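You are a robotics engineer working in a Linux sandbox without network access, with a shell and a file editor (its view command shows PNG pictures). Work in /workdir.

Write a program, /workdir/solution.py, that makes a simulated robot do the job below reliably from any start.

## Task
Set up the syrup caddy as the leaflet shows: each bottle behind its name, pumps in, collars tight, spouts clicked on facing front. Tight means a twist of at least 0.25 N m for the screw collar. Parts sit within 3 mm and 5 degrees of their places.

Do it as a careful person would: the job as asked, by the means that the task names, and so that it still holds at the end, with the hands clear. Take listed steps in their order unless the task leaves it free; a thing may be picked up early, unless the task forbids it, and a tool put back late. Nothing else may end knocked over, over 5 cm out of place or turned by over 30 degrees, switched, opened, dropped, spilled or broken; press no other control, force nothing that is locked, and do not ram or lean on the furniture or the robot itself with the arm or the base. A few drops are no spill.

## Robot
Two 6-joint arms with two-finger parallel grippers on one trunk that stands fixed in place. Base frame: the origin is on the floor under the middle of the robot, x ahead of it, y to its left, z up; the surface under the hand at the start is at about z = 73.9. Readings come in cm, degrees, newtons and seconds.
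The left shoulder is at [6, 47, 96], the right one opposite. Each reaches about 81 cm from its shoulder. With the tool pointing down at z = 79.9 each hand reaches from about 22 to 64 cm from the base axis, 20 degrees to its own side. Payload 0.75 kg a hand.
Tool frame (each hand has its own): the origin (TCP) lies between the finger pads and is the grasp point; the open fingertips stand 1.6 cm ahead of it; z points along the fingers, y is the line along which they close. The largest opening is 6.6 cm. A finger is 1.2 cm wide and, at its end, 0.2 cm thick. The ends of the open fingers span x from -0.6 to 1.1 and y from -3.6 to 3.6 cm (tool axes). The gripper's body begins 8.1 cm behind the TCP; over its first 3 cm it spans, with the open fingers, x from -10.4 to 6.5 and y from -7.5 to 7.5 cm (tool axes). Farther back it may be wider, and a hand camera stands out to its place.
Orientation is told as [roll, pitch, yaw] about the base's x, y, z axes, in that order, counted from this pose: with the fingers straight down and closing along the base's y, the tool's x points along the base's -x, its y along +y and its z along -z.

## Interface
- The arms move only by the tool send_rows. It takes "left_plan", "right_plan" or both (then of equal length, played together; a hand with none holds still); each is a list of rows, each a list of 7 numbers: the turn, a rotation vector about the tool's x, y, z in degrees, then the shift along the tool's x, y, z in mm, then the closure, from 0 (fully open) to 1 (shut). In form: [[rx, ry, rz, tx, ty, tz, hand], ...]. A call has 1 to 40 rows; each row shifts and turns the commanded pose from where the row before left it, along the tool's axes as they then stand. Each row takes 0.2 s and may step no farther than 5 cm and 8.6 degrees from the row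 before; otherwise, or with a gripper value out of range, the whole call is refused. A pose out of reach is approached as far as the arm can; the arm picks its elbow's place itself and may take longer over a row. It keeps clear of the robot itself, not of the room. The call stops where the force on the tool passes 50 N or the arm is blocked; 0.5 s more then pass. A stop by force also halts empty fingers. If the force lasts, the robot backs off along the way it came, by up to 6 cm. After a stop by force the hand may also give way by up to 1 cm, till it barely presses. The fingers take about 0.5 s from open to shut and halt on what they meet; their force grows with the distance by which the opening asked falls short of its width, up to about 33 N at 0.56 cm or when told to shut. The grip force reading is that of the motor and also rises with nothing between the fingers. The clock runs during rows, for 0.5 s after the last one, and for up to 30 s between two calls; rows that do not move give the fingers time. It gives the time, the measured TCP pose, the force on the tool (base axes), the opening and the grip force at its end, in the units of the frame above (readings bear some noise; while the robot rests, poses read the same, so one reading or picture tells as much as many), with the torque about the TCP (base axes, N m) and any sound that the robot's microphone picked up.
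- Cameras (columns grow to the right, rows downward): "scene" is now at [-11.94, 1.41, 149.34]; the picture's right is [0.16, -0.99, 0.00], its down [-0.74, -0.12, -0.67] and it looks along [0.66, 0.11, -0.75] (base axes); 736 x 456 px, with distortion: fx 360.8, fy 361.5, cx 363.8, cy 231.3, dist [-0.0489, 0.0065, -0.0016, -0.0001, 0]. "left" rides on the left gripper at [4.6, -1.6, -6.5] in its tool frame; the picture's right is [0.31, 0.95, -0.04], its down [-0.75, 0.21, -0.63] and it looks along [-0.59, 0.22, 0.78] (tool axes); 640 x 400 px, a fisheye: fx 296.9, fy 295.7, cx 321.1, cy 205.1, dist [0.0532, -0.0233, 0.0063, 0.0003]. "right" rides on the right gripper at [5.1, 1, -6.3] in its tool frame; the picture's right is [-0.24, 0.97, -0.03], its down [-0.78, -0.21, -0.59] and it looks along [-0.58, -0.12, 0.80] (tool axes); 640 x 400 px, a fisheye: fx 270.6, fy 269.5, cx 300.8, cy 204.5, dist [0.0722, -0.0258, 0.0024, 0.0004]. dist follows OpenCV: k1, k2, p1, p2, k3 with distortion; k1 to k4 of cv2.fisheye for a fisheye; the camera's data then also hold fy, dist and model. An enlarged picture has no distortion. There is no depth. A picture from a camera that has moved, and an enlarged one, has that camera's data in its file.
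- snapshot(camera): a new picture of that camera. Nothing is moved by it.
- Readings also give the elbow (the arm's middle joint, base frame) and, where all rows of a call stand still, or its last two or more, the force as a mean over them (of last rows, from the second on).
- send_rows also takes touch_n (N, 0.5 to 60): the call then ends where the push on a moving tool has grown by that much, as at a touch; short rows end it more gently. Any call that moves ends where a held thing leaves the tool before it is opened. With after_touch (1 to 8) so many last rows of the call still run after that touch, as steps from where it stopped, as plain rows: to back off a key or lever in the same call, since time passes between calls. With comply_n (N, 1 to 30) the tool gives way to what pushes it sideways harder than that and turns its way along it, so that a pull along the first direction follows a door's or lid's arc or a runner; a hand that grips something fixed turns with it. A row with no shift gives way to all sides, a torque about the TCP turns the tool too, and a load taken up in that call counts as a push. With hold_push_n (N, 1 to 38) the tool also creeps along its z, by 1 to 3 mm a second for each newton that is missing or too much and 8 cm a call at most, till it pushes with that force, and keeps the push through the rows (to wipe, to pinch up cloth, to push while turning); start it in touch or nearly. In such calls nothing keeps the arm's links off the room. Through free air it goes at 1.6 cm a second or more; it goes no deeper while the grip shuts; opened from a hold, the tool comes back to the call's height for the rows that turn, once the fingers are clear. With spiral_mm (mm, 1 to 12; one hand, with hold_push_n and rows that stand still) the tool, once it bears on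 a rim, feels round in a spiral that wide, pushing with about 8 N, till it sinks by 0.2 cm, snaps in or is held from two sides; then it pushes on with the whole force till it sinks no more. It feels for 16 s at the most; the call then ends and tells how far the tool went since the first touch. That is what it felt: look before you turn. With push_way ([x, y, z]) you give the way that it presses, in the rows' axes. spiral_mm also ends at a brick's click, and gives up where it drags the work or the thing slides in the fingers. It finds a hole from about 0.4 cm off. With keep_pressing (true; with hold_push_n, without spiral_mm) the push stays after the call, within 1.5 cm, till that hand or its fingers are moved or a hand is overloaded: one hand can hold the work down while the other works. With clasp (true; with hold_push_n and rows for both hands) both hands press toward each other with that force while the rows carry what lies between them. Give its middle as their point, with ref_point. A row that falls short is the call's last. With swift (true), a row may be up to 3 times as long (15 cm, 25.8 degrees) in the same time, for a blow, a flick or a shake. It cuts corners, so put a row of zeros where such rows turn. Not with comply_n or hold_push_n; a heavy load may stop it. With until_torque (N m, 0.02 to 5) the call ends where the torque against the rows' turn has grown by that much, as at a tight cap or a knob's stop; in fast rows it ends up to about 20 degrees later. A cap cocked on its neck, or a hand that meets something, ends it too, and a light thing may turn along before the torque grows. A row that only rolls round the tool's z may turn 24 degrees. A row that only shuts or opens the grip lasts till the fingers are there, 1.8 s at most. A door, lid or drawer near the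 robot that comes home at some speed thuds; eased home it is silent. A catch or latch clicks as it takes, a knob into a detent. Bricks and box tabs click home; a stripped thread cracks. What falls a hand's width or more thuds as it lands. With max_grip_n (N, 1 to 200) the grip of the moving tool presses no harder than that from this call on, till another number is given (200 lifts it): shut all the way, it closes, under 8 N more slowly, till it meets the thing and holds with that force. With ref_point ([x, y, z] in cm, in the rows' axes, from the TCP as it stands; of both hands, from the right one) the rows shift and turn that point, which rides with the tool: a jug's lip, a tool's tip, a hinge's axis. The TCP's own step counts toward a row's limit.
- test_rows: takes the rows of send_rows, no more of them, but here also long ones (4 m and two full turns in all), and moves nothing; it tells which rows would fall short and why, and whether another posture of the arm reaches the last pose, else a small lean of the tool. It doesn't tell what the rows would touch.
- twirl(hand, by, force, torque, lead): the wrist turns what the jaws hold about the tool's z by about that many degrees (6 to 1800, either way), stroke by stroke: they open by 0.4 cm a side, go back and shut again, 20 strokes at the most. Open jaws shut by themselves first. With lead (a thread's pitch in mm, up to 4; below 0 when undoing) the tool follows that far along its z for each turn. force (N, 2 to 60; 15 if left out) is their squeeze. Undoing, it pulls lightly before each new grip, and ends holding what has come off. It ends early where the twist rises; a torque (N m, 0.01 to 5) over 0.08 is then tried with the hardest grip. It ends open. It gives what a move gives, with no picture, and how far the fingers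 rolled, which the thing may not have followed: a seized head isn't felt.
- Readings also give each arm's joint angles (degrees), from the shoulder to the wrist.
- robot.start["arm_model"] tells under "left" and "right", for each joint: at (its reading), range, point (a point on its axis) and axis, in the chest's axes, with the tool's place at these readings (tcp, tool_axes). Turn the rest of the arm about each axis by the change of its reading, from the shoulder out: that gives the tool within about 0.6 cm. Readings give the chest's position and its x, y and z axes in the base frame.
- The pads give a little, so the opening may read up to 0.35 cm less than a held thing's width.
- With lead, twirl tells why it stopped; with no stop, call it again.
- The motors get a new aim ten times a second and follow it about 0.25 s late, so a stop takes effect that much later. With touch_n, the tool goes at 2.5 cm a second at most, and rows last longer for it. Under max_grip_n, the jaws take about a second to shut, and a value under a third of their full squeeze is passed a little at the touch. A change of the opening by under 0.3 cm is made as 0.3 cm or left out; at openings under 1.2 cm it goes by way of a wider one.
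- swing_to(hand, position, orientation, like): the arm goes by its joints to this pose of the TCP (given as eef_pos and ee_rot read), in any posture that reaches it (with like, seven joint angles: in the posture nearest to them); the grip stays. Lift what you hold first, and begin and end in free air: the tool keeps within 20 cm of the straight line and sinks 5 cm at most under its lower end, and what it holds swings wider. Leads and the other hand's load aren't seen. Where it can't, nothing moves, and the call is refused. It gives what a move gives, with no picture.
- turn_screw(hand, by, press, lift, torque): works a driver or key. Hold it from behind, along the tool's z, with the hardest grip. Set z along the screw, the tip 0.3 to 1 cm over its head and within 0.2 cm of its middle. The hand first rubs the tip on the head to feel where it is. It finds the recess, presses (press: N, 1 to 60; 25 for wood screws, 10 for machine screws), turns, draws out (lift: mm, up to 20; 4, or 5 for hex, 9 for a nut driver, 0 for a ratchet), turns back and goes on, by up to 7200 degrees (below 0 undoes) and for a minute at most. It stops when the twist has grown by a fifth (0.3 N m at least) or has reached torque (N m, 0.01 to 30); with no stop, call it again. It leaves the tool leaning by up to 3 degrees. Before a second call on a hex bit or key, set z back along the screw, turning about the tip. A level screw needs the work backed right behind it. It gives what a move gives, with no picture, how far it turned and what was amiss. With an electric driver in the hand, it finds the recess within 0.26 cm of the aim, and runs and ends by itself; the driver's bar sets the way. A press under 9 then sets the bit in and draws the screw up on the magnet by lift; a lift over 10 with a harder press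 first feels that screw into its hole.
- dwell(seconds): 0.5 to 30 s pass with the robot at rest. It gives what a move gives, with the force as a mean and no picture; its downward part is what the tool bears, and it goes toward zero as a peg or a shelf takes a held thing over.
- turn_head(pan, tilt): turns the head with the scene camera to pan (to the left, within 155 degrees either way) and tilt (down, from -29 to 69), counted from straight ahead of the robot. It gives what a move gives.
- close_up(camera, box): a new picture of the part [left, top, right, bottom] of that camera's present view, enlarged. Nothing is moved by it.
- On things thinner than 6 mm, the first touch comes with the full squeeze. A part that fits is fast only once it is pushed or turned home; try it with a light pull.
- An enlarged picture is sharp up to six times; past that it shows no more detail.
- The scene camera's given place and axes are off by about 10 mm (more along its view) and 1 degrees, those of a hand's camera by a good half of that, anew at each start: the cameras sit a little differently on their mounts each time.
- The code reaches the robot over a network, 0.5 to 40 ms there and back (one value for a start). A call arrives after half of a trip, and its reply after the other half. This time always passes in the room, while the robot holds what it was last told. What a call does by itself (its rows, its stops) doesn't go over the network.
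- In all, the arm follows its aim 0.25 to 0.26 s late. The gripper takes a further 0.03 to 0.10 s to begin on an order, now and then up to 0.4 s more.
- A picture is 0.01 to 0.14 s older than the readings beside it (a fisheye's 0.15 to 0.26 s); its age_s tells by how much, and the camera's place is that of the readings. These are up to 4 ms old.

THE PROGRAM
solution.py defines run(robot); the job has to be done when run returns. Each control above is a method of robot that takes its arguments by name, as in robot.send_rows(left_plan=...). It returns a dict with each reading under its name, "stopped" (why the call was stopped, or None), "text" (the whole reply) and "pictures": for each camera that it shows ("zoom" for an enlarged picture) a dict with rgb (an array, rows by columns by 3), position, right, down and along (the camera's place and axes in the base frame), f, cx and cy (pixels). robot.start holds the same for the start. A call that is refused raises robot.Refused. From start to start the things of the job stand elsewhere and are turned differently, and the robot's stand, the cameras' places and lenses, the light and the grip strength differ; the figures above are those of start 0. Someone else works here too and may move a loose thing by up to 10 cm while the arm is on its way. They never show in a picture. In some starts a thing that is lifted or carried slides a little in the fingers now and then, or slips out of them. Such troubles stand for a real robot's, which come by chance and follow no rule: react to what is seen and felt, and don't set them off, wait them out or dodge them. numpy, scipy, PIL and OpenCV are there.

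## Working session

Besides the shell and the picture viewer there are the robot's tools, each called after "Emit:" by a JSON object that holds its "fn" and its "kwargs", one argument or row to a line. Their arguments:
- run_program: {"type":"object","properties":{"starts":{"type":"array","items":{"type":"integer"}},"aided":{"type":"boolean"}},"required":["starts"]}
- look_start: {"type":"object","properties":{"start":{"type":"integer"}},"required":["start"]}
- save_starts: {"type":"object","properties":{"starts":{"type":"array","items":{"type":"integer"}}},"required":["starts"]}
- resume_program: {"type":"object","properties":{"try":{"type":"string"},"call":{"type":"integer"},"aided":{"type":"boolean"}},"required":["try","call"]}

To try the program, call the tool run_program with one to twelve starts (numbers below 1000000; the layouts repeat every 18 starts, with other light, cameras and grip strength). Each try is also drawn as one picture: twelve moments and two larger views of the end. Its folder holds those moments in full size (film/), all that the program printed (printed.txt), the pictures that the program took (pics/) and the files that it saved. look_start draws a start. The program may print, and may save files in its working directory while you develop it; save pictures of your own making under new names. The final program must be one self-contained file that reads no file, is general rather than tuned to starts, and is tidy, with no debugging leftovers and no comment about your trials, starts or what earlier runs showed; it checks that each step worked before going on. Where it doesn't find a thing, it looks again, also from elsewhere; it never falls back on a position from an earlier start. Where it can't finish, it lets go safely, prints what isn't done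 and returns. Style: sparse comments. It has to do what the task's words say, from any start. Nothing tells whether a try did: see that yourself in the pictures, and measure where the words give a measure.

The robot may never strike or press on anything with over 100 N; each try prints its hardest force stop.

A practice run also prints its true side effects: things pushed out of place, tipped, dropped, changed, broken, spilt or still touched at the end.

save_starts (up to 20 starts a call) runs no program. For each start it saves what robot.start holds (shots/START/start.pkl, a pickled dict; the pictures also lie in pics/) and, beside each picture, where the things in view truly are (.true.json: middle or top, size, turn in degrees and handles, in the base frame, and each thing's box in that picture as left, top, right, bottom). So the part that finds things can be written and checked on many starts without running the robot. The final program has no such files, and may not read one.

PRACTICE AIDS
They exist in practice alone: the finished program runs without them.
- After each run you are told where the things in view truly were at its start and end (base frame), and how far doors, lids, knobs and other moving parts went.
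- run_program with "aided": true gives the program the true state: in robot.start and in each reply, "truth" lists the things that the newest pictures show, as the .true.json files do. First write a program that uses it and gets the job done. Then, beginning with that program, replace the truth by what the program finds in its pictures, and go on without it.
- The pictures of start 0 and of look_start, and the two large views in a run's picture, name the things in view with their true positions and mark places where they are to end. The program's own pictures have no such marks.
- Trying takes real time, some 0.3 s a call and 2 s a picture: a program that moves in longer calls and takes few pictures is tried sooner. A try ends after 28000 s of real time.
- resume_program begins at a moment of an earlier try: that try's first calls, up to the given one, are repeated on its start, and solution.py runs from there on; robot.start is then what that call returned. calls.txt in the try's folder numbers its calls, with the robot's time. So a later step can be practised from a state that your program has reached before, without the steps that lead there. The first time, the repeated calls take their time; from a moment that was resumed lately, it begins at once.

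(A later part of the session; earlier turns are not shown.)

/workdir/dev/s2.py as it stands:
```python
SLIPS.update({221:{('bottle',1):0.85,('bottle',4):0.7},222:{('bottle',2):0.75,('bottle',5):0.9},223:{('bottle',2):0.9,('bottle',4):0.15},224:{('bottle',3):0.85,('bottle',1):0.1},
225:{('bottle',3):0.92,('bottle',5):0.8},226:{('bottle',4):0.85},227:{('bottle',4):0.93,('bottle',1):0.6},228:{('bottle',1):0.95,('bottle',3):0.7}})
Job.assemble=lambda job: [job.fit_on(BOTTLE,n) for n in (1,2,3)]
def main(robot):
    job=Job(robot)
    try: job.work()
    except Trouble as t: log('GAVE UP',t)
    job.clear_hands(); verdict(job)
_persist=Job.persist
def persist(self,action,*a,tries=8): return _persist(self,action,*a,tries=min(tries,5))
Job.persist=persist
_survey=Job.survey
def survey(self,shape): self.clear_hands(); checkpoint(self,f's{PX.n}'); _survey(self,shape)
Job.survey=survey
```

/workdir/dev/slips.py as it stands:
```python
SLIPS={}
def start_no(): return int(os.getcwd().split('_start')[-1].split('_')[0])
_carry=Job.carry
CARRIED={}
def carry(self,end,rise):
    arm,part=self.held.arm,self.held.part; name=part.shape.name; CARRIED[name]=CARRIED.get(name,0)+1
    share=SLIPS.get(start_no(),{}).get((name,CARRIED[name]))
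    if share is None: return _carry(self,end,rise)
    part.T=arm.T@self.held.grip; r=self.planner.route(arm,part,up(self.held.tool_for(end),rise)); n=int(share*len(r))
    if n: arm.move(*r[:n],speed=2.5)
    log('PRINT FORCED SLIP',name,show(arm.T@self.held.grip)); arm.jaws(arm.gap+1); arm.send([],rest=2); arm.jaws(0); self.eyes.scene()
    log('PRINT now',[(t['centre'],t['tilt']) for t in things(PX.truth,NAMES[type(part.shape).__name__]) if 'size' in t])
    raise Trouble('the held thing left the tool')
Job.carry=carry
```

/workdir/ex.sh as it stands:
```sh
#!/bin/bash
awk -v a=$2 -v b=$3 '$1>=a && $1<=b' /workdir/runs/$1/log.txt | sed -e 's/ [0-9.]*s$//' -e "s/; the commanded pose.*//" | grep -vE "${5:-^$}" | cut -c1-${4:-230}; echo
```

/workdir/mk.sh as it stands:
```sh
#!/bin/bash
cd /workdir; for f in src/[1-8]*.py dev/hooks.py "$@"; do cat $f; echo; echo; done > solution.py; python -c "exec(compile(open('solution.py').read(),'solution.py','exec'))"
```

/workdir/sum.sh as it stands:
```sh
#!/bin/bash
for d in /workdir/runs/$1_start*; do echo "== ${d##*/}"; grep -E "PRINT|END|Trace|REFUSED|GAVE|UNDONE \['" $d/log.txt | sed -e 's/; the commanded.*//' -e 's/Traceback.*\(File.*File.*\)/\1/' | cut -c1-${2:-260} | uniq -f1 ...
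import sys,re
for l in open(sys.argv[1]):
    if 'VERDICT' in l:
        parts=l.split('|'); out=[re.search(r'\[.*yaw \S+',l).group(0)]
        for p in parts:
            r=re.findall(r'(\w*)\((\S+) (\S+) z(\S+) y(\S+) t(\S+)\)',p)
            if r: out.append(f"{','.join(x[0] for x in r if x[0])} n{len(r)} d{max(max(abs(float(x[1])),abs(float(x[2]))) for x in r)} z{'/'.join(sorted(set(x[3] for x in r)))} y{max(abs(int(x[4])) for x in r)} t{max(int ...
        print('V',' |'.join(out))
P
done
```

```bash
cd /workdir && for s in 318 328 332; do echo == $s; grep -E "PRINT|GAVE|new_stance|STOP|Trace|glide" runs/048_start$s/log.txt | sed -e 's/see new_stance.*| true/true/' | cut -c1-190 | uniq -f1; done
```

```text
== 318
13 true [53.5 -2.8 74.7] yaw 2 tilt 0 0.2s
23 PRINT grip left (10.82, 48) [54.8 -1.55 73.6 ] yaw 2.8 lean 0.0 room 0.69
38 PRINT grip left (10.82, 20) [52.6 -3.03 74.41] yaw 2.3 lean 0.0 room 1.41
46 glide [[-7 2 6] [8 -2 16] [-8 0 -34]]
57 glide [[-2 18 -34] [34 28 -32] [32 46 -33] [31 54 -33] [10 44 -30] [3 18 -29] [-15 6 -30] [-25 8 -28] [-8 -5 -26] [-9 3 -23]]
64 true [43.3 -2.4 74.7] yaw 7 tilt 0 0.2s
64 PRINT grip right (3.91, 12) [42.36 -2.64 74.42] yaw 6.8 lean 0.0 room 4.83
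79 PRINT grip right (3.91, 12) [42.86 -2.15 74.59] yaw 7.2 lean 0.0 room 4.82
87 glide [[4 12 10] [-3 -2 1] [-4 -6 -4]]
100 glide [[20 2 6] [32 -2 7] [38 -8 8] [21 -28 5] [26 -16 8] [13 -14 4] [10 -13 7] [6 13 13] [0 23 14] [-6 11 14] [15 10 16] [14 9 16]]
107 true [31.3 -8.1 74.7] yaw 0 tilt 0 0.2s
107 PRINT end [30.88 -7.95 74.59] yaw 0.3 lean 0.0
== 328
13 true [49.5 -3. 73. ] yaw -10 tilt 0 0.2s
23 PRINT grip left (3.91, 36) [49.42 -4.26 74.02] yaw -11.3 lean 0.0 room 3.36
38 PRINT grip left (3.91, 40) [49.97 -3.61 73.56] yaw -11.3 lean 0.0 room 3.08
46 glide [[-3 2 -5] [7 -16 37] [-4 11 -19]]
57 glide [[44 23 -20] [56 64 -20] [86 86 -19] [110 109 -19] [80 115 -18] [19 46 -18] [-43 -16 -14] [-12 -22 -9] [-12 -4 -9] [30 21 -4]]
64 true [39.5 -5.8 73. ] yaw -10 tilt 0 0.2s
64 PRINT grip right (3.91, 12) [39.91 -6.26 73.56] yaw -11.1 lean 0.0 room 5.09
79 PRINT grip right (3.91, 12) [39.65 -6.37 73.51] yaw -11.1 lean 0.0 room 5.08
87 glide [[1 -7 4] [2 -2 -2] [5 2 2]]
99 glide [[56 10 8] [48 -25 9] [44 -33 10] [58 -36 9] [33 -41 10] [24 -38 8] [36 -17 18] [-11 7 19] [37 21 14] [13 14 12] [13 14 11]]
106 true [31.2 -7.5 73. ] yaw -3 tilt 0 0.2s
106 PRINT end [31.28 -7.94 73.51] yaw -4.2 lean 0.0
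== 332
13 true [58.8 -5.4 73.9] yaw 0 tilt 0 0.2s
23 PRINT grip left (3.91, 12) [60.57 -6.31 73.76] yaw 0.0 lean 0.0 room 3.91
24 true [58.8 -5.4 73.9] yaw 0 tilt 0 0.2s
24 PRINT fetch_caddy: the left camera did not see the caddy stand still
25 true [58.8 -5.4 73.9] yaw 0 tilt 0 0.2s
27 PRINT grip left (3.91, 12) [60.57 -6.3 73.77] yaw -0.0 lean 0.0 room 3.9
28 true [58.8 -5.4 73.9] yaw 0 tilt 0 0.2s
28 PRINT fetch_caddy: the left camera did not see the caddy stand still
29 true [58.8 -5.4 73.9] yaw 0 tilt 0 0.2s
31 PRINT grip right (3.91, 48) [60.58 -6.3 73.77] yaw -0.0 lean 0.0 room 2.33
46 PRINT grip right (3.91, 44) [59.8 -6.21 74.22] yaw 0.0 lean 0.0 room 2.58
54 glide [[-1 -6 -9] [12 7 23] [1 -6 4]]
65 glide [[33 -21 5] [29 -34 7] [23 -35 6] [20 -33 7] [15 -13 8] [-2 -6 9] [6 9 9] [3 5 7] [-1 -9 4] [1 -14 0]]
72 true [47.8 -5.8 73.9] yaw 0 tilt 0 0.2s
72 PRINT grip right (3.91, 12) [48.82 -6.51 74.21] yaw -0.2 lean 0.0 room 4.89
87 PRINT grip right (3.91, 12) [48.75 -6.34 73.99] yaw -0.4 lean 0.0 room 4.91
95 glide [[6 2 5] [1 3 9] [-3 -11 -7]]
110 glide [[26 -13 -5] [31 -29 -3] [24 -32 -1] [21 -23 2] [-2 -12 4] [6 3 4] [1 6 2] [9 6 8] [5 4 13] [9 11 18] [-9 21 21] [-10 4 5] [2 3 5] [3 2 5]]
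117 true [29.7 -7.7 73.9] yaw 0 tilt 0 0.2s
117 PRINT end [30.59 -8.19 73.97] yaw -0.4 lean 0.0
```

```bash
cd /workdir && cat > dev/s6.py <<'EOF'
_r=np.random.default_rng(5)
SLIPS.update({n:{('bottle',int(_r.integers(1,4))):float(_r.uniform(0.35,0.9))} for n in range(240,260)})
SLIPS[318]={('bottle',1):0.62}
EOF
./mk.sh dev/slips.py dev/s2.py dev/s6.py
```

```text
(no output)
```

Emit:
{"fn": "run_program", "kwargs": {
  "starts": [318,240,241,242,243,244,245,246,247,248],
  "aided": true
}}

```text
start 318: the program ran to its end; ended at 2466 s after 1431 calls; force stops 0; side effects: none; picture: runs/049_start318/film.png
truly, at the start (base frame, cm): syrup caddy middle [53.5, -2.8, 77.1], turned -88.0 degrees; palm sugar syrup bottle middle [52.5, 25.5, 81.0], turned 106.0 degrees; syrup pump middle [65.2, -23.3, 82.4], turned -116.0 degrees; melon syrup bottle middle [49.5, 30.9, 81.0], turned 15.0 degrees; syrup pump middle [64.4, -29.0, 82.4], turned 19.0 degrees; rose syrup bottle middle [52.3, 16.9, 81.0], turned -146.0 degrees; syrup pump middle [63.5, -34.6, 82.4], turned -85.0 degrees; screw collar middle [60.0, -21.6, 76.3], turned 113.0 degrees; pump spout middle [53.1, -18.6, 76.7], turned 155.0 degrees; screw collar middle [58.5, -26.8, 76.3], turned -41.0 degrees; pump spout middle [52.2, -26.2, 76.7], turned 74.0 degrees; screw collar middle [57.6, -34.6, 76.3], turned 123.0 degrees; pump spout middle [52.5, -31.4, 76.7], turned 90.0 degrees; bottle board middle [51.6, 25.2, 75.3], turned -75.0 degrees; pump stand middle [58.2, -28.0, 80.1], turned -99.0 degrees
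truly, at the end (base frame, cm): syrup caddy middle [31.1, -7.7, 77.1], turned -90.0 degrees; palm sugar syrup bottle middle [31.2, -0.4, 81.2], turned 89.0 degrees; syrup pump middle [65.2, -23.3, 82.4], turned -116.0 degrees; melon syrup bottle middle [43.2, -4.5, 77.1], turned -54.0 degrees; syrup pump middle [64.4, -29.0, 82.4], turned 19.0 degrees; rose syrup bottle middle [31.0, -15.2, 81.2], turned -90.0 degrees; syrup pump middle [63.5, -34.6, 82.4], turned -85.0 degrees; screw collar middle [60.0, -21.6, 76.3], turned 113.0 degrees; pump spout middle [53.1, -18.6, 76.7], turned 155.0 degrees; screw collar middle [58.5, -26.8, 76.3], turned -41.0 degrees; pump spout middle [52.2, -26.2, 76.7], turned 74.0 degrees; screw collar middle [57.6, -34.6, 76.3], turned 123.0 degrees; pump spout middle [52.5, -31.4, 76.7], turned 90.0 degrees; napkin middle [45.9, 51.2, 76.7], its own corners [[46.2, 49.4, 74.8], [51.0, 42.5, 75.8], [48.8, 40.6, 74.8], [34.4, 58.6, 74.8]], 31% lying open

start 240: the program ran to its end; ended at 637 s after 391 calls; force stops 0; side effects: none; picture: runs/049_start240/film.png
truly, at the start (base frame, cm): syrup caddy middle [56.1, -9.1, 77.4], turned -73.0 degrees; palm sugar syrup bottle middle [52.9, 10.4, 81.6], turned -51.0 degrees; syrup pump middle [59.7, -28.3, 83.1], turned -44.0 degrees; rose syrup bottle middle [49.2, 25.8, 81.6], turned -124.0 degrees; syrup pump middle [61.4, -34.2, 83.1], turned -172.0 degrees; melon syrup bottle middle [50.8, 18.2, 81.6], turned -147.0 degrees; syrup pump middle [63.2, -40.2, 83.1], turned -47.0 degrees; screw collar middle [54.1, -27.7, 76.5], turned 46.0 degrees; pump spout middle [47.2, -31.9, 76.9], turned 94.0 degrees; screw collar middle [56.0, -34.9, 76.5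], turned 76.0 degrees; pump spout middle [47.7, -38.7, 76.9], turned -136.0 degrees; screw collar middle [56.4, -43.0, 76.5], turned 146.0 degrees; pump spout middle [49.7, -45.7, 76.9], turned 141.0 degrees; napkin middle [49.3, 45.0, 76.7], its own corners [[49.5, 43.2, 74.8], [53.7, 35.9, 75.9], [51.4, 34.3, 74.8], [38.5, 53.3, 74.8]], 31% lying open; pump stand middle [54.9, -36.1, 80.6], turned -74.0 degrees
truly, at the end (base frame, cm): syrup caddy middle [30.8, -7.9, 77.4], turned -90.0 degrees; palm sugar syrup bottle middle [30.8, 0.1, 81.8], turned -90.0 degrees; syrup pump middle [59.7, -28.3, 83.1], turned -44.0 degrees; rose syrup bottle middle [30.8, -7.9, 81.8], turned 180.0 degrees; syrup pump middle [61.4, -34.2, 83.1], turned -172.0 degrees; melon syrup bottle middle [30.7, -16.0, 81.8], turned 0.0 degrees; syrup pump middle [63.2, -40.2, 83.1], turned -47.0 degrees; screw collar middle [54.1, -27.7, 76.5], turned 46.0 degrees; pump spout middle [47.2, -31.9, 76.9], turned 94.0 degrees; screw collar middle [56.0, -34.9, 76.5], turned 76.0 degrees; pump spout middle [47.7, -38.7, 76.9], turned -136.0 degrees; screw collar middle [56.4, -43.0, 76.5], turned 146.0 degrees; pump spout middle [49.7, -45.7, 76.9], turned 141.0 degrees; napkin middle [49.3, 45.0, 76.7], its own corners [[49.5, 43.2, 74.8], [53.7, 35.9, 75.9], [51.4, 34.3, 74.8], [38.5, 53.3, 74.8]], 31% lying open; pump stand middle [54.9, -36.1, 80.6], turned -74.0 degrees

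start 241: the program ran to its end; ended at 502 s after 326 calls; force stops 0; side effects: none; picture: runs/049_start241/film.png
truly, at the start (base frame, cm): syrup caddy middle [52.7, -6.4, 76.1], turned -79.0 degrees; palm sugar syrup bottle middle [49.3, 13.6, 80.2], turned 67.0 degrees; syrup pump middle [62.8, -26.6, 81.6], turned 137.0 degrees; melon syrup bottle middle [49.8, 21.9, 80.2], turned -15.0 degrees; syrup pump middle [62.7, -32.6, 81.6], turned -4.0 degrees; rose syrup bottle middle [53.2, 27.8, 80.2], turned -15.0 degrees; syrup pump middle [62.7, -38.6, 81.6], turned 41.0 degrees; screw collar middle [56.7, -26.6, 75.2], turned -142.0 degrees; pump spout middle [50.2, -26.5, 75.7], turned 90.0 degrees; screw collar middle [58.0, -31.1, 75.2], turned 123.0 degrees; pump spout middle [47.8, -32.2, 75.7], turned -3.0 degrees; screw collar middle [56.6, -36.8, 75.2], turned 31.0 degrees; pump spout middle [47.6, -38.2, 75.7], turned -75.0 degrees; pump stand middle [56.1, -32.6, 79.2], turned -91.0 degrees; bottle board middle [50.3, 20.8, 74.2], turned -115.0 degrees
truly, at the end (base frame, cm): syrup caddy middle [30.4, -7.6, 76.1], turned -90.0 degrees; palm sugar syrup bottle middle [30.4, 0.2, 80.4], turned -2.0 degrees; syrup pump middle [62.8, -26.6, 81.6], turned 137.0 degrees; melon syrup bottle middle [30.5, -7.7, 80.4], turned -90.0 degrees; syrup pump middle [62.7, -32.6, 81.6], turned -4.0 degrees; rose syrup bottle middle [30.3, -15.3, 80.4], turned -179.0 degrees; syrup pump middle [62.7, -38.6, 81.6], turned 41.0 degrees; screw collar middle [56.7, -26.6, 75.2], turned -142.0 degrees; pump spout middle [50.2, -26.5, 75.7], turned 90.0 degrees; screw collar middle [58.0, -31.1, 75.2], turned 123.0 degrees; pump spout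 middle [47.8, -32.2, 75.7], turned -3.0 degrees; screw collar middle [56.6, -36.8, 75.2], turned 31.0 degrees; pump spout middle [47.6, -38.2, 75.7], turned -75.0 degrees; napkin middle [46.7, 48.6, 75.5], its own corners [[47.0, 46.7, 73.6], [51.6, 39.7, 74.7], [49.4, 37.9, 73.6], [35.4, 56.2, 73.6]], 31% lying open

start 242: the program ran to its end; ended at 574 s after 369 calls; force stops 0; side effects: none; picture: runs/049_start242/film.png
truly, at the start (base frame, cm): syrup caddy middle [58.8, -5.4, 76.3], turned -90.0 degrees; palm sugar syrup bottle middle [56.2, 24.3, 80.4], turned 105.0 degrees; syrup pump middle [63.8, -24.7, 81.8], turned 104.0 degrees; rose syrup bottle middle [55.3, 31.9, 80.4], turned -157.0 degrees; syrup pump middle [63.7, -30.5, 81.8], turned 161.0 degrees; melon syrup bottle middle [53.1, 16.0, 80.4], turned 168.0 degrees; syrup pump middle [63.6, -36.4, 81.8], turned -95.0 degrees; screw collar middle [55.2, -23.3, 75.5], turned 113.0 degrees; pump spout middle [49.9, -25.1, 76.0], turned 145.0 degrees; screw collar middle [57.9, -29.4, 75.5], turned 72.0 degrees; pump spout middle [51.4, -30.3, 76.0], turned -43.0 degrees; screw collar middle [55.9, -34.7, 75.5], turned -33.0 degrees; pump spout middle [50.5, -36.8, 76.0], turned 8.0 degrees; pump stand middle [57.3, -30.4, 79.4], turned -91.0 degrees; bottle board middle [54.9, 24.7, 74.5], turned -100.0 degrees
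truly, at the end (base frame, cm): syrup caddy middle [29.7, -7.5, 76.3], turned -90.0 degrees; palm sugar syrup bottle middle [29.7, 0.1, 80.5], turned 90.0 degrees; syrup pump middle [63.8, -24.7, 81.8], turned 104.0 degrees; rose syrup bottle middle [29.7, -7.6, 80.5], turned -180.0 degrees; syrup pump middle [63.7, -30.5, 81.8], turned 161.0 degrees; melon syrup bottle middle [29.6, -15.1, 80.5], turned 0.0 degrees; syrup pump middle [63.6, -36.4, 81.8], turned -95.0 degrees; screw collar middle [55.2, -23.3, 75.5], turned 113.0 degrees; pump spout middle [49.9, -25.1, 76.0], turned 145.0 degrees; screw collar middle [57.9, -29.4, 75.5], turned 72.0 degrees; pump spout middle [51.4, -30.3, 76.0], turned -43.0 degrees; screw collar middle [55.9, -34.7, 75.5], turned -33.0 degrees; pump spout middle [50.5, -36.8, 76.0], turned 8.0 degrees; napkin middle [48.7, 50.0, 75.9], its own corners [[49.0, 48.2, 74.0], [53.6, 41.1, 75.0], [51.4, 39.4, 74.0], [37.5, 57.7, 74.0]], 31% lying open

start 243: the program ran to its end; ended at 496 s after 324 calls; force stops 0; side effects: none; picture: runs/049_start243/film.png
truly, at the start (base frame, cm): syrup caddy middle [52.7, -10.5, 75.8], turned -82.0 degrees; rose syrup bottle middle [56.9, 10.6, 80.2], turned -94.0 degrees; syrup pump middle [58.9, -30.3, 81.8], turned -156.0 degrees; melon syrup bottle middle [57.2, 25.5, 80.5], turned -75.0 degrees; syrup pump middle [59.8, -36.7, 81.8], turned 140.0 degrees; palm sugar syrup bottle middle [58.0, 18.0, 80.2], turned 71.0 degrees; syrup pump middle [60.7, -43.0, 81.8], turned 54.0 degrees; screw collar middle [52.4, -31.3, 74.9], turned 111.0 degrees; pump spout middle [44.7, -32.3, 75.4], turned 93.0 degrees; screw collar middle [53.5, -36.4, 74.9], turned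 148.0 degrees; pump spout middle [44.7, -38.2, 75.4], turned -159.0 degrees; screw collar middle [52.9, -46.3, 74.9], turned 155.0 degrees; pump spout middle [46.7, -44.3, 75.4], turned 111.0 degrees; pump stand middle [52.8, -37.7, 79.1], turned -82.0 degrees; napkin middle [52.8, 42.8, 75.1], its own corners [[52.9, 41.0, 73.2], [56.7, 33.5, 74.2], [54.3, 32.0, 73.2], [42.5, 51.7, 73.2]], 31% lying open
truly, at the end (base frame, cm): syrup caddy middle [30.7, -7.4, 75.8], turned -88.0 degrees; rose syrup bottle middle [30.5, 0.9, 80.4], turned -88.0 degrees; syrup pump middle [58.9, -30.3, 81.8], turned -156.0 degrees; melon syrup bottle middle [30.8, -7.4, 80.4], turned -178.0 degrees; syrup pump middle [59.8, -36.7, 81.8], turned 140.0 degrees; palm sugar syrup bottle middle [31.0, -15.7, 80.4], turned 3.0 degrees; syrup pump middle [60.7, -43.0, 81.8], turned 54.0 degrees; screw collar middle [52.4, -31.3, 74.9], turned 111.0 degrees; pump spout middle [44.7, -32.3, 75.4], turned 93.0 degrees; screw collar middle [53.5, -36.4, 74.9], turned 148.0 degrees; pump spout middle [44.7, -38.2, 75.4], turned -159.0 degrees; screw collar middle [52.9, -46.3, 74.9], turned 155.0 degrees; pump spout middle [46.7, -44.3, 75.4], turned 111.0 degrees; napkin middle [52.8, 42.8, 75.1], its own corners [[52.9, 41.0, 73.2], [56.7, 33.5, 74.2], [54.3, 32.0, 73.2], [42.5, 51.7, 73.2]], 31% lying open; pump stand middle [52.8, -37.7, 79.1], turned -82.0 degrees

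start 244: the program ran to its end; ended at 1470 s after 664 calls; force stops 0; side effects: none; picture: runs/049_start244/film.png
truly, at the start (base frame, cm): syrup caddy middle [50.3, -5.0, 76.2], turned -64.0 degrees; rose syrup bottle middle [53.2, 30.3, 80.3], turned 28.0 degrees; syrup pump middle [60.1, -25.2, 81.8], turned -130.0 degrees; melon syrup bottle middle [53.5, 22.5, 80.3], turned 100.0 degrees; syrup pump middle [61.7, -31.0, 81.8], turned -81.0 degrees; palm sugar syrup bottle middle [51.1, 15.8, 80.3], turned -102.0 degrees; syrup pump middle [63.2, -36.9, 81.8], turned 51.0 degrees; screw collar middle [53.7, -25.1, 75.3], turned -60.0 degrees; pump spout middle [47.8, -28.4, 75.8], turned 105.0 degrees; screw collar middle [57.1, -30.0, 75.3], turned -12.0 degrees; pump spout middle [47.1, -34.5, 75.8], turned 30.0 degrees; screw collar middle [58.2, -37.7, 75.3], turned -114.0 degrees; pump spout middle [52.0, -39.6, 75.8], turned 131.0 degrees; pump stand middle [55.2, -32.7, 79.3], turned -75.0 degrees; bottle board middle [52.1, 23.1, 74.3], turned -98.0 degrees
truly, at the end (base frame, cm): syrup caddy middle [30.2, -7.3, 76.2], turned -90.0 degrees; rose syrup bottle middle [30.1, 0.6, 80.5], turned 2.0 degrees; syrup pump middle [60.1, -25.2, 81.8], turned -130.0 degrees; melon syrup bottle middle [30.2, -7.2, 80.5], turned 90.0 degrees; syrup pump middle [61.7, -31.0, 81.8], turned -81.0 degrees; palm sugar syrup bottle middle [37.8, -13.4, 79.0], turned -158.0 degrees; syrup pump middle [63.2, -36.9, 81.8], turned 51.0 degrees; screw collar middle [53.7, -25.1, 75.3], turned -60.0 degrees; pump spout middle [47.8, -28.4, 75.8], turned 105.0 degrees; screw collar middle [57.1, -30.0, 75.3], turned -12.0 degrees; pump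 spout middle [47.1, -34.5, 75.8], turned 30.0 degrees; screw collar middle [58.2, -37.7, 75.3], turned -114.0 degrees; pump spout middle [52.0, -39.6, 75.8], turned 131.0 degrees; napkin middle [48.5, 48.2, 75.6], its own corners [[48.7, 46.4, 73.7], [53.0, 39.2, 74.7], [50.7, 37.5, 73.7], [37.6, 56.4, 73.7]], 31% lying open

start 245: the program ran to its end; ended at 2228 s after 1411 calls; force stops 0; side effects: none; picture: runs/049_start245/film.png
truly, at the start (base frame, cm): syrup caddy middle [52.2, -1.1, 77.2], turned -98.0 degrees; rose syrup bottle middle [55.4, 20.2, 81.5], turned 127.0 degrees; syrup pump middle [59.4, -22.1, 83.2], turned -123.0 degrees; melon syrup bottle middle [51.0, 26.2, 81.5], turned -159.0 degrees; syrup pump middle [61.1, -28.3, 83.2], turned -43.0 degrees; palm sugar syrup bottle middle [49.0, 33.9, 81.5], turned 175.0 degrees; syrup pump middle [62.8, -34.5, 83.2], turned 51.0 degrees; screw collar middle [53.4, -25.1, 76.3], turned -172.0 degrees; pump spout middle [45.3, -25.5, 76.8], turned 97.0 degrees; screw collar middle [54.7, -31.5, 76.3], turned 85.0 degrees; pump spout middle [47.3, -31.0, 76.8], turned -128.0 degrees; screw collar middle [58.4, -35.9, 76.3], turned -51.0 degrees; pump spout middle [50.2, -36.6, 76.8], turned 102.0 degrees; bottle board middle [51.9, 26.9, 75.1], turned -74.0 degrees; pump stand middle [54.3, -30.2, 80.5], turned -75.0 degrees
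truly, at the end (base frame, cm): syrup caddy middle [30.5, -7.4, 77.2], turned -91.0 degrees; rose syrup bottle middle [30.8, 0.9, 81.8], turned 89.0 degrees; syrup pump middle [59.4, -22.1, 83.2], turned -123.0 degrees; melon syrup bottle middle [30.6, -7.5, 81.8], turned 179.0 degrees; syrup pump middle [61.1, -28.3, 83.2], turned -43.0 degrees; palm sugar syrup bottle middle [43.3, -4.3, 77.2], turned 126.0 degrees; syrup pump middle [62.8, -34.5, 83.2], turned 51.0 degrees; screw collar middle [53.4, -25.1, 76.3], turned -172.0 degrees; pump spout middle [45.3, -25.5, 76.8], turned 97.0 degrees; screw collar middle [54.7, -31.5, 76.3], turned 85.0 degrees; pump spout middle [47.3, -31.0, 76.8], turned -128.0 degrees; screw collar middle [58.4, -35.9, 76.3], turned -51.0 degrees; pump spout middle [50.2, -36.6, 76.8], turned 102.0 degrees; napkin middle [45.8, 51.7, 76.5], its own corners [[46.1, 49.9, 74.6], [50.5, 42.7, 75.6], [48.2, 41.0, 74.6], [34.8, 59.7, 74.6]], 31% lying open

start 246: the program ran to its end; ended at 642 s after 419 calls; force stops 0; side effects: none; picture: runs/049_start246/film.png
truly, at the start (base frame, cm): syrup caddy middle [53.5, -2.8, 77.1], turned -88.0 degrees; palm sugar syrup bottle middle [52.5, 25.5, 81.0], turned 105.0 degrees; syrup pump middle [65.2, -23.4, 82.4], turned -116.0 degrees; melon syrup bottle middle [49.5, 30.9, 81.0], turned 15.0 degrees; syrup pump middle [64.3, -29.0, 82.4], turned 19.0 degrees; rose syrup bottle middle [52.3, 16.9, 81.0], turned -146.0 degrees; syrup pump middle [63.5, -34.6, 82.4], turned -85.0 degrees; screw collar middle [60.0, -21.6, 76.3], turned 113.0 degrees; pump spout middle [53.1, -18.6, 76.7], turned 155.0 degrees; screw collar middle [58.5, -26.9, 76.3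], turned -41.0 degrees; pump spout middle [52.2, -26.2, 76.7], turned 73.0 degrees; screw collar middle [57.5, -34.6, 76.3], turned 123.0 degrees; pump spout middle [52.5, -31.5, 76.7], turned 90.0 degrees; bottle board middle [51.6, 25.2, 75.3], turned -75.0 degrees; pump stand middle [58.2, -28.0, 80.1], turned -99.0 degrees
truly, at the end (base frame, cm): syrup caddy middle [30.1, -7.8, 77.1], turned -90.0 degrees; palm sugar syrup bottle middle [30.2, -0.3, 81.2], turned 91.0 degrees; syrup pump middle [65.2, -23.4, 82.4], turned -116.0 degrees; melon syrup bottle middle [30.1, -7.8, 81.2], turned -179.0 degrees; syrup pump middle [64.3, -29.0, 82.4], turned 19.0 degrees; rose syrup bottle middle [30.2, -15.1, 81.2], turned -179.0 degrees; syrup pump middle [63.5, -34.6, 82.4], turned -85.0 degrees; screw collar middle [60.0, -21.6, 76.3], turned 113.0 degrees; pump spout middle [53.1, -18.6, 76.7], turned 155.0 degrees; screw collar middle [58.5, -26.9, 76.3], turned -41.0 degrees; pump spout middle [52.2, -26.2, 76.7], turned 73.0 degrees; screw collar middle [57.5, -34.6, 76.3], turned 123.0 degrees; pump spout middle [52.5, -31.5, 76.7], turned 90.0 degrees; napkin middle [45.9, 51.2, 76.7], its own corners [[46.2, 49.4, 74.8], [51.0, 42.4, 75.8], [48.8, 40.6, 74.8], [34.5, 58.6, 74.8]], 31% lying open

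start 247: the program ran to its end; ended at 476 s after 323 calls; force stops 0; side effects: none; picture: runs/049_start247/film.png
truly, at the start (base frame, cm): syrup caddy middle [52.1, -4.2, 77.3], turned -97.0 degrees; rose syrup bottle middle [54.6, 16.7, 81.3], turned 101.0 degrees; syrup pump middle [64.4, -25.0, 82.8], turned 65.0 degrees; palm sugar syrup bottle middle [50.8, 24.1, 81.3], turned -117.0 degrees; syrup pump middle [63.9, -30.9, 82.8], turned -143.0 degrees; melon syrup bottle middle [50.4, 32.2, 81.3], turned -114.0 degrees; syrup pump middle [63.4, -36.9, 82.8], turned 49.0 degrees; screw collar middle [59.5, -24.5, 76.4], turned 21.0 degrees; pump spout middle [51.2, -25.3, 76.9], turned 94.0 degrees; screw collar middle [57.9, -29.3, 76.4], turned 130.0 degrees; pump spout middle [51.4, -29.9, 76.9], turned 124.0 degrees; screw collar middle [57.8, -35.5, 76.4], turned 119.0 degrees; pump spout middle [48.3, -36.2, 76.9], turned -133.0 degrees; bottle board middle [52.6, 24.0, 75.4], turned -80.0 degrees; pump stand middle [57.4, -30.4, 80.4], turned -95.0 degrees
truly, at the end (base frame, cm): syrup caddy middle [29.1, -7.6, 77.3], turned -90.0 degrees; rose syrup bottle middle [29.1, 0.2, 81.6], turned 91.0 degrees; syrup pump middle [64.4, -25.0, 82.8], turned 65.0 degrees; palm sugar syrup bottle middle [29.1, -7.7, 81.6], turned -179.0 degrees; syrup pump middle [63.9, -30.9, 82.8], turned -143.0 degrees; melon syrup bottle middle [29.2, -15.3, 81.6], turned -179.0 degrees; syrup pump middle [63.4, -36.9, 82.8], turned 49.0 degrees; screw collar middle [59.5, -24.5, 76.4], turned 21.0 degrees; pump spout middle [51.2, -25.3, 76.9], turned 94.0 degrees; screw collar middle [57.9, -29.3, 76.4], turned 130.0 degrees; pump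 spout middle [51.4, -29.9, 76.9], turned 124.0 degrees; screw collar middle [57.8, -35.5, 76.4], turned 119.0 degrees; pump spout middle [48.3, -36.2, 76.9], turned -133.0 degrees; napkin middle [47.8, 50.7, 76.7], its own corners [[48.1, 48.9, 74.8], [52.6, 41.8, 75.9], [50.3, 40.0, 74.8], [36.6, 58.5, 74.9]], 31% lying open

start 248: the program ran to its end; ended at 470 s after 327 calls; force stops 0; side effects: none; picture: runs/049_start248/film.png
truly, at the start (base frame, cm): syrup caddy middle [52.0, -11.3, 76.9], turned -86.0 degrees; palm sugar syrup bottle middle [50.2, 25.4, 80.9], turned 78.0 degrees; syrup pump middle [61.3, -34.8, 82.4], turned 63.0 degrees; melon syrup bottle middle [51.0, 17.8, 80.9], turned -46.0 degrees; syrup pump middle [59.6, -40.5, 82.4], turned 80.0 degrees; rose syrup bottle middle [51.3, 9.1, 80.9], turned 177.0 degrees; syrup pump middle [57.9, -46.2, 82.4], turned -126.0 degrees; screw collar middle [56.7, -32.8, 76.0], turned -32.0 degrees; pump spout middle [49.6, -32.7, 76.5], turned 75.0 degrees; screw collar middle [52.7, -40.8, 76.0], turned 129.0 degrees; pump spout middle [47.0, -37.5, 76.5], turned -159.0 degrees; screw collar middle [52.4, -46.0, 76.0], turned 120.0 degrees; pump spout middle [44.4, -44.0, 76.5], turned 71.0 degrees; napkin middle [47.3, 42.4, 76.3], its own corners [[47.5, 40.6, 74.4], [51.9, 33.4, 75.5], [49.6, 31.7, 74.4], [36.3, 50.4, 74.5]], 31% lying open; pump stand middle [53.3, -38.6, 79.9], turned -107.0 degrees
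truly, at the end (base frame, cm): syrup caddy middle [31.3, -8.0, 76.9], turned -90.0 degrees; palm sugar syrup bottle middle [31.2, -0.3, 81.1], turned 0.0 degrees; syrup pump middle [61.3, -34.8, 82.4], turned 63.0 degrees; melon syrup bottle middle [31.4, -8.0, 81.1], turned -90.0 degrees; syrup pump middle [59.6, -40.5, 82.4], turned 80.0 degrees; rose syrup bottle middle [31.3, -15.6, 81.1], turned -180.0 degrees; syrup pump middle [57.9, -46.2, 82.4], turned -126.0 degrees; screw collar middle [56.7, -32.8, 76.0], turned -32.0 degrees; pump spout middle [49.6, -32.7, 76.5], turned 75.0 degrees; screw collar middle [52.7, -40.8, 76.0], turned 129.0 degrees; pump spout middle [47.0, -37.5, 76.5], turned -159.0 degrees; screw collar middle [52.4, -46.0, 76.0], turned 120.0 degrees; pump spout middle [44.4, -44.0, 76.5], turned 71.0 degrees; napkin middle [47.3, 42.4, 76.3], its own corners [[47.5, 40.6, 74.4], [51.9, 33.4, 75.5], [49.6, 31.7, 74.4], [36.3, 50.4, 74.5]], 31% lying open; pump stand middle [53.3, -38.6, 79.9], turned -107.0 degrees
```

```bash
cd /workdir; ./sum.sh 049 170 9 | sed -e 's/ | n[0-9].*//'
```

```text
== 049_start240
241 PRINT FORCED SLIP bottle [37.72 -15.85 82.04] yaw -0.7 lean 0.3
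245 PRINT now [([52.9, 10.4, 81.6], 0), ([30.8, -8.0, 81.8], 0), ([47.6, -15.7, 77.4], 90)]
245 PRINT add_part: the held thing left the tool
306 PRINT add_part: the bottle is not where it was seen
391 END real 953.0 cpu 145.22
V [30.8 -7.9 74.8] yaw 0.0 |melo,rose,palm n3 d0.1 z0.97 y0 t0
== 049_start241
238 PRINT FORCED SLIP bottle [39.88 -15.65 80.85] yaw 12.6 lean 1.4
242 PRINT now [([49.3, 13.6, 80.2], 0), ([30.4, -7.6, 80.4], 0), ([37.1, -28.6, 76.1], 90)]
242 PRINT add_part: the held thing left the tool
326 END real 758.89 cpu 95.59
V [30.4 -7.6 73.6] yaw 0.0 |rose,melo,palm n3 d0.1 z1.00 y2 t0
== 049_start242
242 PRINT FORCED SLIP bottle [40.63 -10.6 79.62] yaw 20.0 lean 1.0
246 PRINT now [([56.2, 24.3, 80.4], 0), ([55.3, 31.9, 80.4], 0), ([38.3, -21.6, 76.3], 90)]
246 PRINT add_part: the held thing left the tool
369 END real 774.82 cpu 96.03
V [29.7 -7.5 73.9] yaw 0.0 |melo,rose,palm n3 d0.1 z1.03 y0 t0
== 049_start243
160 PRINT FORCED SLIP bottle [41.64 12.47 80.77] yaw 7.7 lean 3.2
164 PRINT now [([56.9, 10.6, 80.2], 0), ([50.6, 22.4, 76.8], 85), ([58.0, 18.0, 80.2], 0)]
164 PRINT add_part: the held thing left the tool
324 END real 702.83 cpu 84.5
V [30.7 -7.4 73.2] yaw 2.0 |palm,melo,rose n3 d0.1 z0.93 y1 t0
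== 049_start244
202 PRINT FORCED SLIP bottle [40.75 -9.69 78.55] yaw 26.6 lean 1.9
206 PRINT now [([53.2, 30.3, 80.3], 0), ([53.5, 22.5, 80.3], 0), ([37.8, -13.4, 79.0], 53)]
206 PRINT add_part: the held thing left the tool
2 233 PRINT add_part: the bottle is not where it was seen
5 416 PRINT add_part: no bottle is to be seen
663 GAVE UP no bottle is to be seen
664 END real 2399.56 cpu 947.32
V [30.2 -7.3 73.6] yaw 0.0 |palm,melo,rose n3 d7.6 z-0.10/1.09 y22 t53
== 049_start245
43 PRINT fetch_caddy: the caddy is not where it was seen
237 PRINT FORCED SLIP bottle [41.47 -10.05 79.58] yaw 20.8 lean 1.1
241 PRINT now [([55.4, 20.2, 81.5], 0), ([51.0, 26.2, 81.5], 0), ([39.1, -14.0, 79.2], 69)]
241 PRINT add_part: the held thing left the tool
272 PRINT add_part: the left arm was stopped: stopped in row 23 (left hand): the held thing left the tool
3 647 PRINT add_part: no bottle has come onto its seat
1214 PRINT add_part: the right arm was stopped: stopped in row 7 (right hand): the held thing left the tool
1407 PRINT add_part: no bottle has come onto its seat
1410 GAVE UP no bottle has come onto its seat
V [30.5 -7.4 74.5] yaw -1.0 |melo,palm,rose n3 d12.7 z0.09/1.03 y37 t90
== 049_start246
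163 PRINT FORCED SLIP bottle [33.29 6.87 82.99] yaw 4.2 lean 0.7
167 PRINT now [([52.5, 25.5, 81.0], 0), ([25.8, 19.5, 77.1], 90), ([52.3, 16.9, 81.0], 0)]
167 PRINT add_part: the held thing left the tool
419 END real 914.58 cpu 129.05
V [30.1 -7.8 74.7] yaw 0.0 |rose,melo,palm n3 d0.1 z1.05 y1 t0
== 049_start247
236 PRINT FORCED SLIP bottle [40.4 14.07 81.94] yaw 38.6 lean 0.9
240 PRINT now [([54.6, 16.7, 81.3], 0), ([39.9, 13.0, 80.6], 0), ([29.2, -15.3, 81.6], 0)]
240 PRINT add_part: the held thing left the tool
323 END real 649.01 cpu 72.96
V [29.1 -7.6 74.8] yaw 0.0 |melo,palm,rose n3 d0.1 z1.00 y1 t0
== 049_start248
160 PRINT FORCED SLIP bottle [32.76 -4.1 82.79] yaw 5.5 lean 0.6
164 PRINT now [([50.2, 25.3, 80.9], 0), ([33.3, -4.0, 85.1], 0), ([51.3, 9.1, 80.9], 0)]
164 PRINT add_part: the held thing left the tool
327 END real 650.94 cpu 74.27
V [31.3 -8. 74.4] yaw 0.0 |rose,melo,palm n3 d0.2 z1.01 y0 t0
== 049_start318
163 PRINT FORCED SLIP bottle [34.91 11.93 82.26] yaw 5.2 lean 1.4
167 PRINT now [([52.5, 25.5, 81.0], 0), ([27.1, 7.6, 77.1], 90), ([52.3, 16.9, 81.0], 0)]
167 PRINT add_part: the held thing left the tool
391 PRINT add_part: the left arm was stopped: out of reach
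649 PRINT add_part: no bottle has come onto its seat
2 782 PRINT add_part: the fingers missed the bottle
3 1082 PRINT add_part: no bottle has come onto its seat
1430 GAVE UP no bottle has come onto its seat
1431 END real 3312.88 cpu 854.37
V [31.1 -7.7 74.7] yaw 0.0 |rose,melo,palm n3 d12.1 z0.00/1.05 y36 t90
```

```bash
cd /workdir && ./ex.sh 049_start245 241 440 210 "calibrate|see look|glide|jaws|refresh|CHECKPOINT|seated|settle|route|scan" | head -70
```

```text
241 PRINT now [([55.4, 20.2, 81.5], 0), ([51.0, 26.2, 81.5], 0), ([39.1, -14.0, 79.2], 69)]
241 PRINT add_part: the held thing left the tool
246 ADD_PART bottle 1 t 371.5
254 confirm bottle True [45.33 -13.17 76.64] yaw -171.5 lean 68.5 | true [39.1 -14. 74.4] yaw 98 tilt 69 254
255 syrup_colour 82.42
256 syrup_colour -81.98
257 syrup_colour 18.87
259 choose 1.0 left slant 25.0 pick 25.49 place 25.0 burden 8.02 10.14 [30.86 -7.49 75.49] yaw -1.1 lean 0.0
259 TAKE
263 see see_near bottle 1 [263] sc 0.71 seen 0.99 x [0.12 0.05 -0.19] [0.4 0.3 1.6] [51.29 26.41 74.87] yaw 21.6 lean 0.2 | true [51. 26.2 75.3] yaw -159 tilt 0
270 see see_held bottle 1 [270] sc 0.61 seen 0.86 x [-0.11 0.01 0.08] [0.4 0.3 0.5] [51.52 26.38 77.78] yaw 21.0 lean 0.3 | true [51.2 26.2 78.2] yaw -159 tilt 0
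270 PUT_ON 1
271 send_rows {'stopped': 'stopped in row 23 (left hand): the held thing left the tool
272 PRINT add_part: the left arm was stopped: stopped in row 23 (left hand): the held thing left the tool
277 ADD_PART bottle 1 t 431.2
285 confirm bottle False [37.36 -1.98 75.08] yaw 9.2 lean 1.9 | true [33. -1.8 79.9] yaw -177 tilt 0 285
286 confirm bottle False [37.14 -1.98 75.26] yaw 9.1 lean 1.4 | true [33. -1.8 79.9] yaw -177 tilt 0 286
287 confirm bottle False [37.17 -1.98 75.24] yaw 9.2 lean 1.5 | true [33. -1.8 79.9] yaw -177 tilt 0 287
288 confirm bottle False [37.2 -1.97 75.2 ] yaw 9.0 lean 1.5 | true [33. -1.8 79.9] yaw -177 tilt 0 288
290 confirm bottle False [37.29 -1.98 75.11] yaw 9.1 lean 1.7 | true [33. -1.8 79.9] yaw -177 tilt 0 290
291 confirm bottle False [37.13 -1.97 75.22] yaw 9.0 lean 1.2 | true [33. -1.8 79.9] yaw -177 tilt 0 291
292 confirm bottle False [37.24 -1.98 75.2 ] yaw 9.1 lean 1.7 | true [33. -1.8 79.9] yaw -177 tilt 0 292
293 confirm bottle False [37.2 -2. 75.45] yaw 9.6 lean 2.4 | true [33. -1.8 79.9] yaw -177 tilt 0 293
295 confirm bottle False [37.28 -1.98 75.1 ] yaw 9.1 lean 1.6 | true [33. -1.8 79.9] yaw -177 tilt 0 295
296 confirm bottle False [37.32 -1.98 75.09] yaw 9.2 lean 1.7 | true [33. -1.8 79.9] yaw -177 tilt 0 296
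297 confirm bottle False [37.29 -1.97 75.18] yaw 9.1 lean 1.9 | true [33. -1.8 79.9] yaw -177 tilt 0 297
298 confirm bottle False [37.17 -1.97 75.2 ] yaw 9.0 lean 1.4 | true [33. -1.8 79.9] yaw -177 tilt 0 298
300 confirm bottle False [37.3 -1.97 75.08] yaw 9.1 lean 1.5 | true [33. -1.8 79.9] yaw -177 tilt 0 300
301 confirm bottle False [37.15 -2. 75.34] yaw 9.6 lean 1.8 | true [33. -1.8 79.9] yaw -177 tilt 0 301
302 confirm bottle False [37.12 -2.01 75.32] yaw 9.6 lean 1.6 | true [33. -1.8 79.9] yaw -177 tilt 0 302
304 confirm bottle False [37.25 -1.98 75.1 ] yaw 9.1 lean 1.4 | true [33. -1.8 79.9] yaw -177 tilt 0 304
305 confirm bottle False [37.16 -2.01 75.32] yaw 9.6 lean 1.8 | true [33. -1.8 79.9] yaw -177 tilt 0 305
306 confirm bottle False [37.22 -1.98 75.2 ] yaw 9.2 lean 1.6 | true [33. -1.8 79.9] yaw -177 tilt 0 306
308 confirm bottle False [36.87 -1.65 75.09] yaw 2.8 lean 1.1 | true [33. -1.8 79.9] yaw -177 tilt 0 308
309 confirm bottle False [37.17 -1.98 75.27] yaw 9.2 lean 1.6 | true [33. -1.8 79.9] yaw -177 tilt 0 309
310 confirm bottle False [37.18 -1.98 75.21] yaw 9.1 lean 1.5 | true [33. -1.8 79.9] yaw -177 tilt 0 310
311 see seek bottle 1 [311] sc 0.50 seen 1.00 x [1.48 1.5 -0.2 ] [-1.7 4.9 2.3] [24.19 -2.23 85.12] yaw 0.1 lean 110.0 | true [33. -1.8 79.9] yaw -177 tilt 0
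311 see seek bottle 1 [311] sc 0.35 seen 1.00 x [0.34 -2.18 -0.24] [ 0.2 -10.6 1.2] [34.27 -14.1 85.96] yaw -116.8 lean 115.5 | true [39.1 -14. 74.4] yaw 98 tilt 69
311 see seek bottle 1 [311] sc 0.51 seen 1.00 x [1.53 -1.7 -0. ] [-1.2 5.1 2.6] [24.05 -2.27 85.36] yaw 1.2 lean 110.1 | true [33. -1.8 79.9] yaw -177 tilt 0
311 see seek bottle 1 [311] sc 0.31 seen 1.00 x [0.6 0.3 -0.22] [-1.7 -2.7 5.2] [35.11 0.66 84.46] yaw 179.4 lean 107.8 | true [33. -1.8 79.9] yaw -177 tilt 0
311 see seek bottle 1 [311] sc 0.75 seen 0.98 x [0.9 -0.39 -0.02] [-0.2 -0.1 3.5] [33.36 -1.8 79.63] yaw 3.5 lean 0.3 | true [33. -1.8 79.9] yaw -177 tilt 0
312 see seek bottle 1 [312] sc 0.71 seen 0.98 x [-0.13 -0.02 0.15] [-0.1 -0.1 -0.1] [33.24 -1.84 79.77] yaw 3.4 lean 0.3 | true [33. -1.8 79.9] yaw -177 tilt 0
312 seek bottle 14
313 syrup_colour 81.72
314 syrup_colour 18.74
315 syrup_colour -87.12
317 choose 1.0 left slant 25.0 pick 25.33 place 25.0 burden 9.15 10.14 [30.86 -7.49 75.49] yaw -1.1 lean 0.0
317 TAKE
321 see see_near bottle 1 [321] sc 0.67 seen 0.95 x [0.27 -0. -0.08] [-0.2 0.2 0.8] [33.47 -1.88 79.69] yaw 4.2 lean 0.5 | true [33. -1.8 79.9] yaw -177 tilt 0
328 see see_held bottle 1 [328] sc 0.60 seen 0.88 x [0.08 -0.04 -0.01] [0.3 0.4 0.7] [33.45 -1.89 82.62] yaw 3.2 lean 0.4 | true [33. -1.9 82.8] yaw -177 tilt 0
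328 PUT_ON 1
330 see see_held bottle 1 [330] sc 0.63 seen 0.88 x [0. -0.01 -0.02] [-0.1 -0.1 -0.1] [30.73 -7.64 81.79] yaw -1.0 lean 0.1 | true [30.4 -7.6 82. ] yaw 179 tilt 0
330 see put_on caddy 1 [330] sc 0.64 seen 0.39 x [0.05 -0. 0.02] [0. 0. 0.1] [30.9 -7.49 74.49] yaw -1.0 lean 0.0 | true [30.5 -7.4 74.5] yaw -1 tilt 0
342 lower True [0.07 -0.03 -0.06] [-2.1 3.4 -2.2]
346 ADD_PART bottle 2 t 534.9
353 syrup_colour 82.6
354 syrup_colour 18.58
354 choose -inf
355 choose -inf
359 choose 0.17 right slant 72.0 pick 14.6 place 14.6 burden 7.76 9.9 [48.1 -0.72 76.9 ] yaw -141.4 lean 68.4
359 TAKE
363 see see_near bottle 1 [363] sc 0.68 seen 1.00 x [-0.02 0.04 0.06] [0.2 -0.2 0. ] [45.33 -13.12 76.71] yaw -171.5 lean 68.6 | true [39.1 -14. 74.4] yaw 98 tilt 69
370 see see_held bottle 1 [370] sc 0.75 seen 0.66 x [-0.02 -0. 0.03] [-0.6 0.1 3.4] [44.45 -12.86 87.26] yaw -163.4 lean 60.4 | true [38.7 -13.9 84.8] yaw 103 tilt 61
370 SET_DOWN
372 see see_held bottle 1 [372] sc 0.69 seen 0.66 x [-0. 0. 0.] [-0.1 -0.1 0.1] [47.96 -0.79 80.63] yaw -142.4 lean 67.9 | true [43.1 -4.4 78.3] yaw 128 tilt 68
379 lower True [-0.03 0.02 -0.05] [1.4 1.1 -1.8]
391 confirm bottle True [48.92 -0.21 76.9 ] yaw -141.6 lean 88.4 | true [43.7 -4.1 74.6] yaw 129 tilt 90 391
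392 syrup_colour 82.31
393 syrup_colour 16.22
393 choose -inf
```

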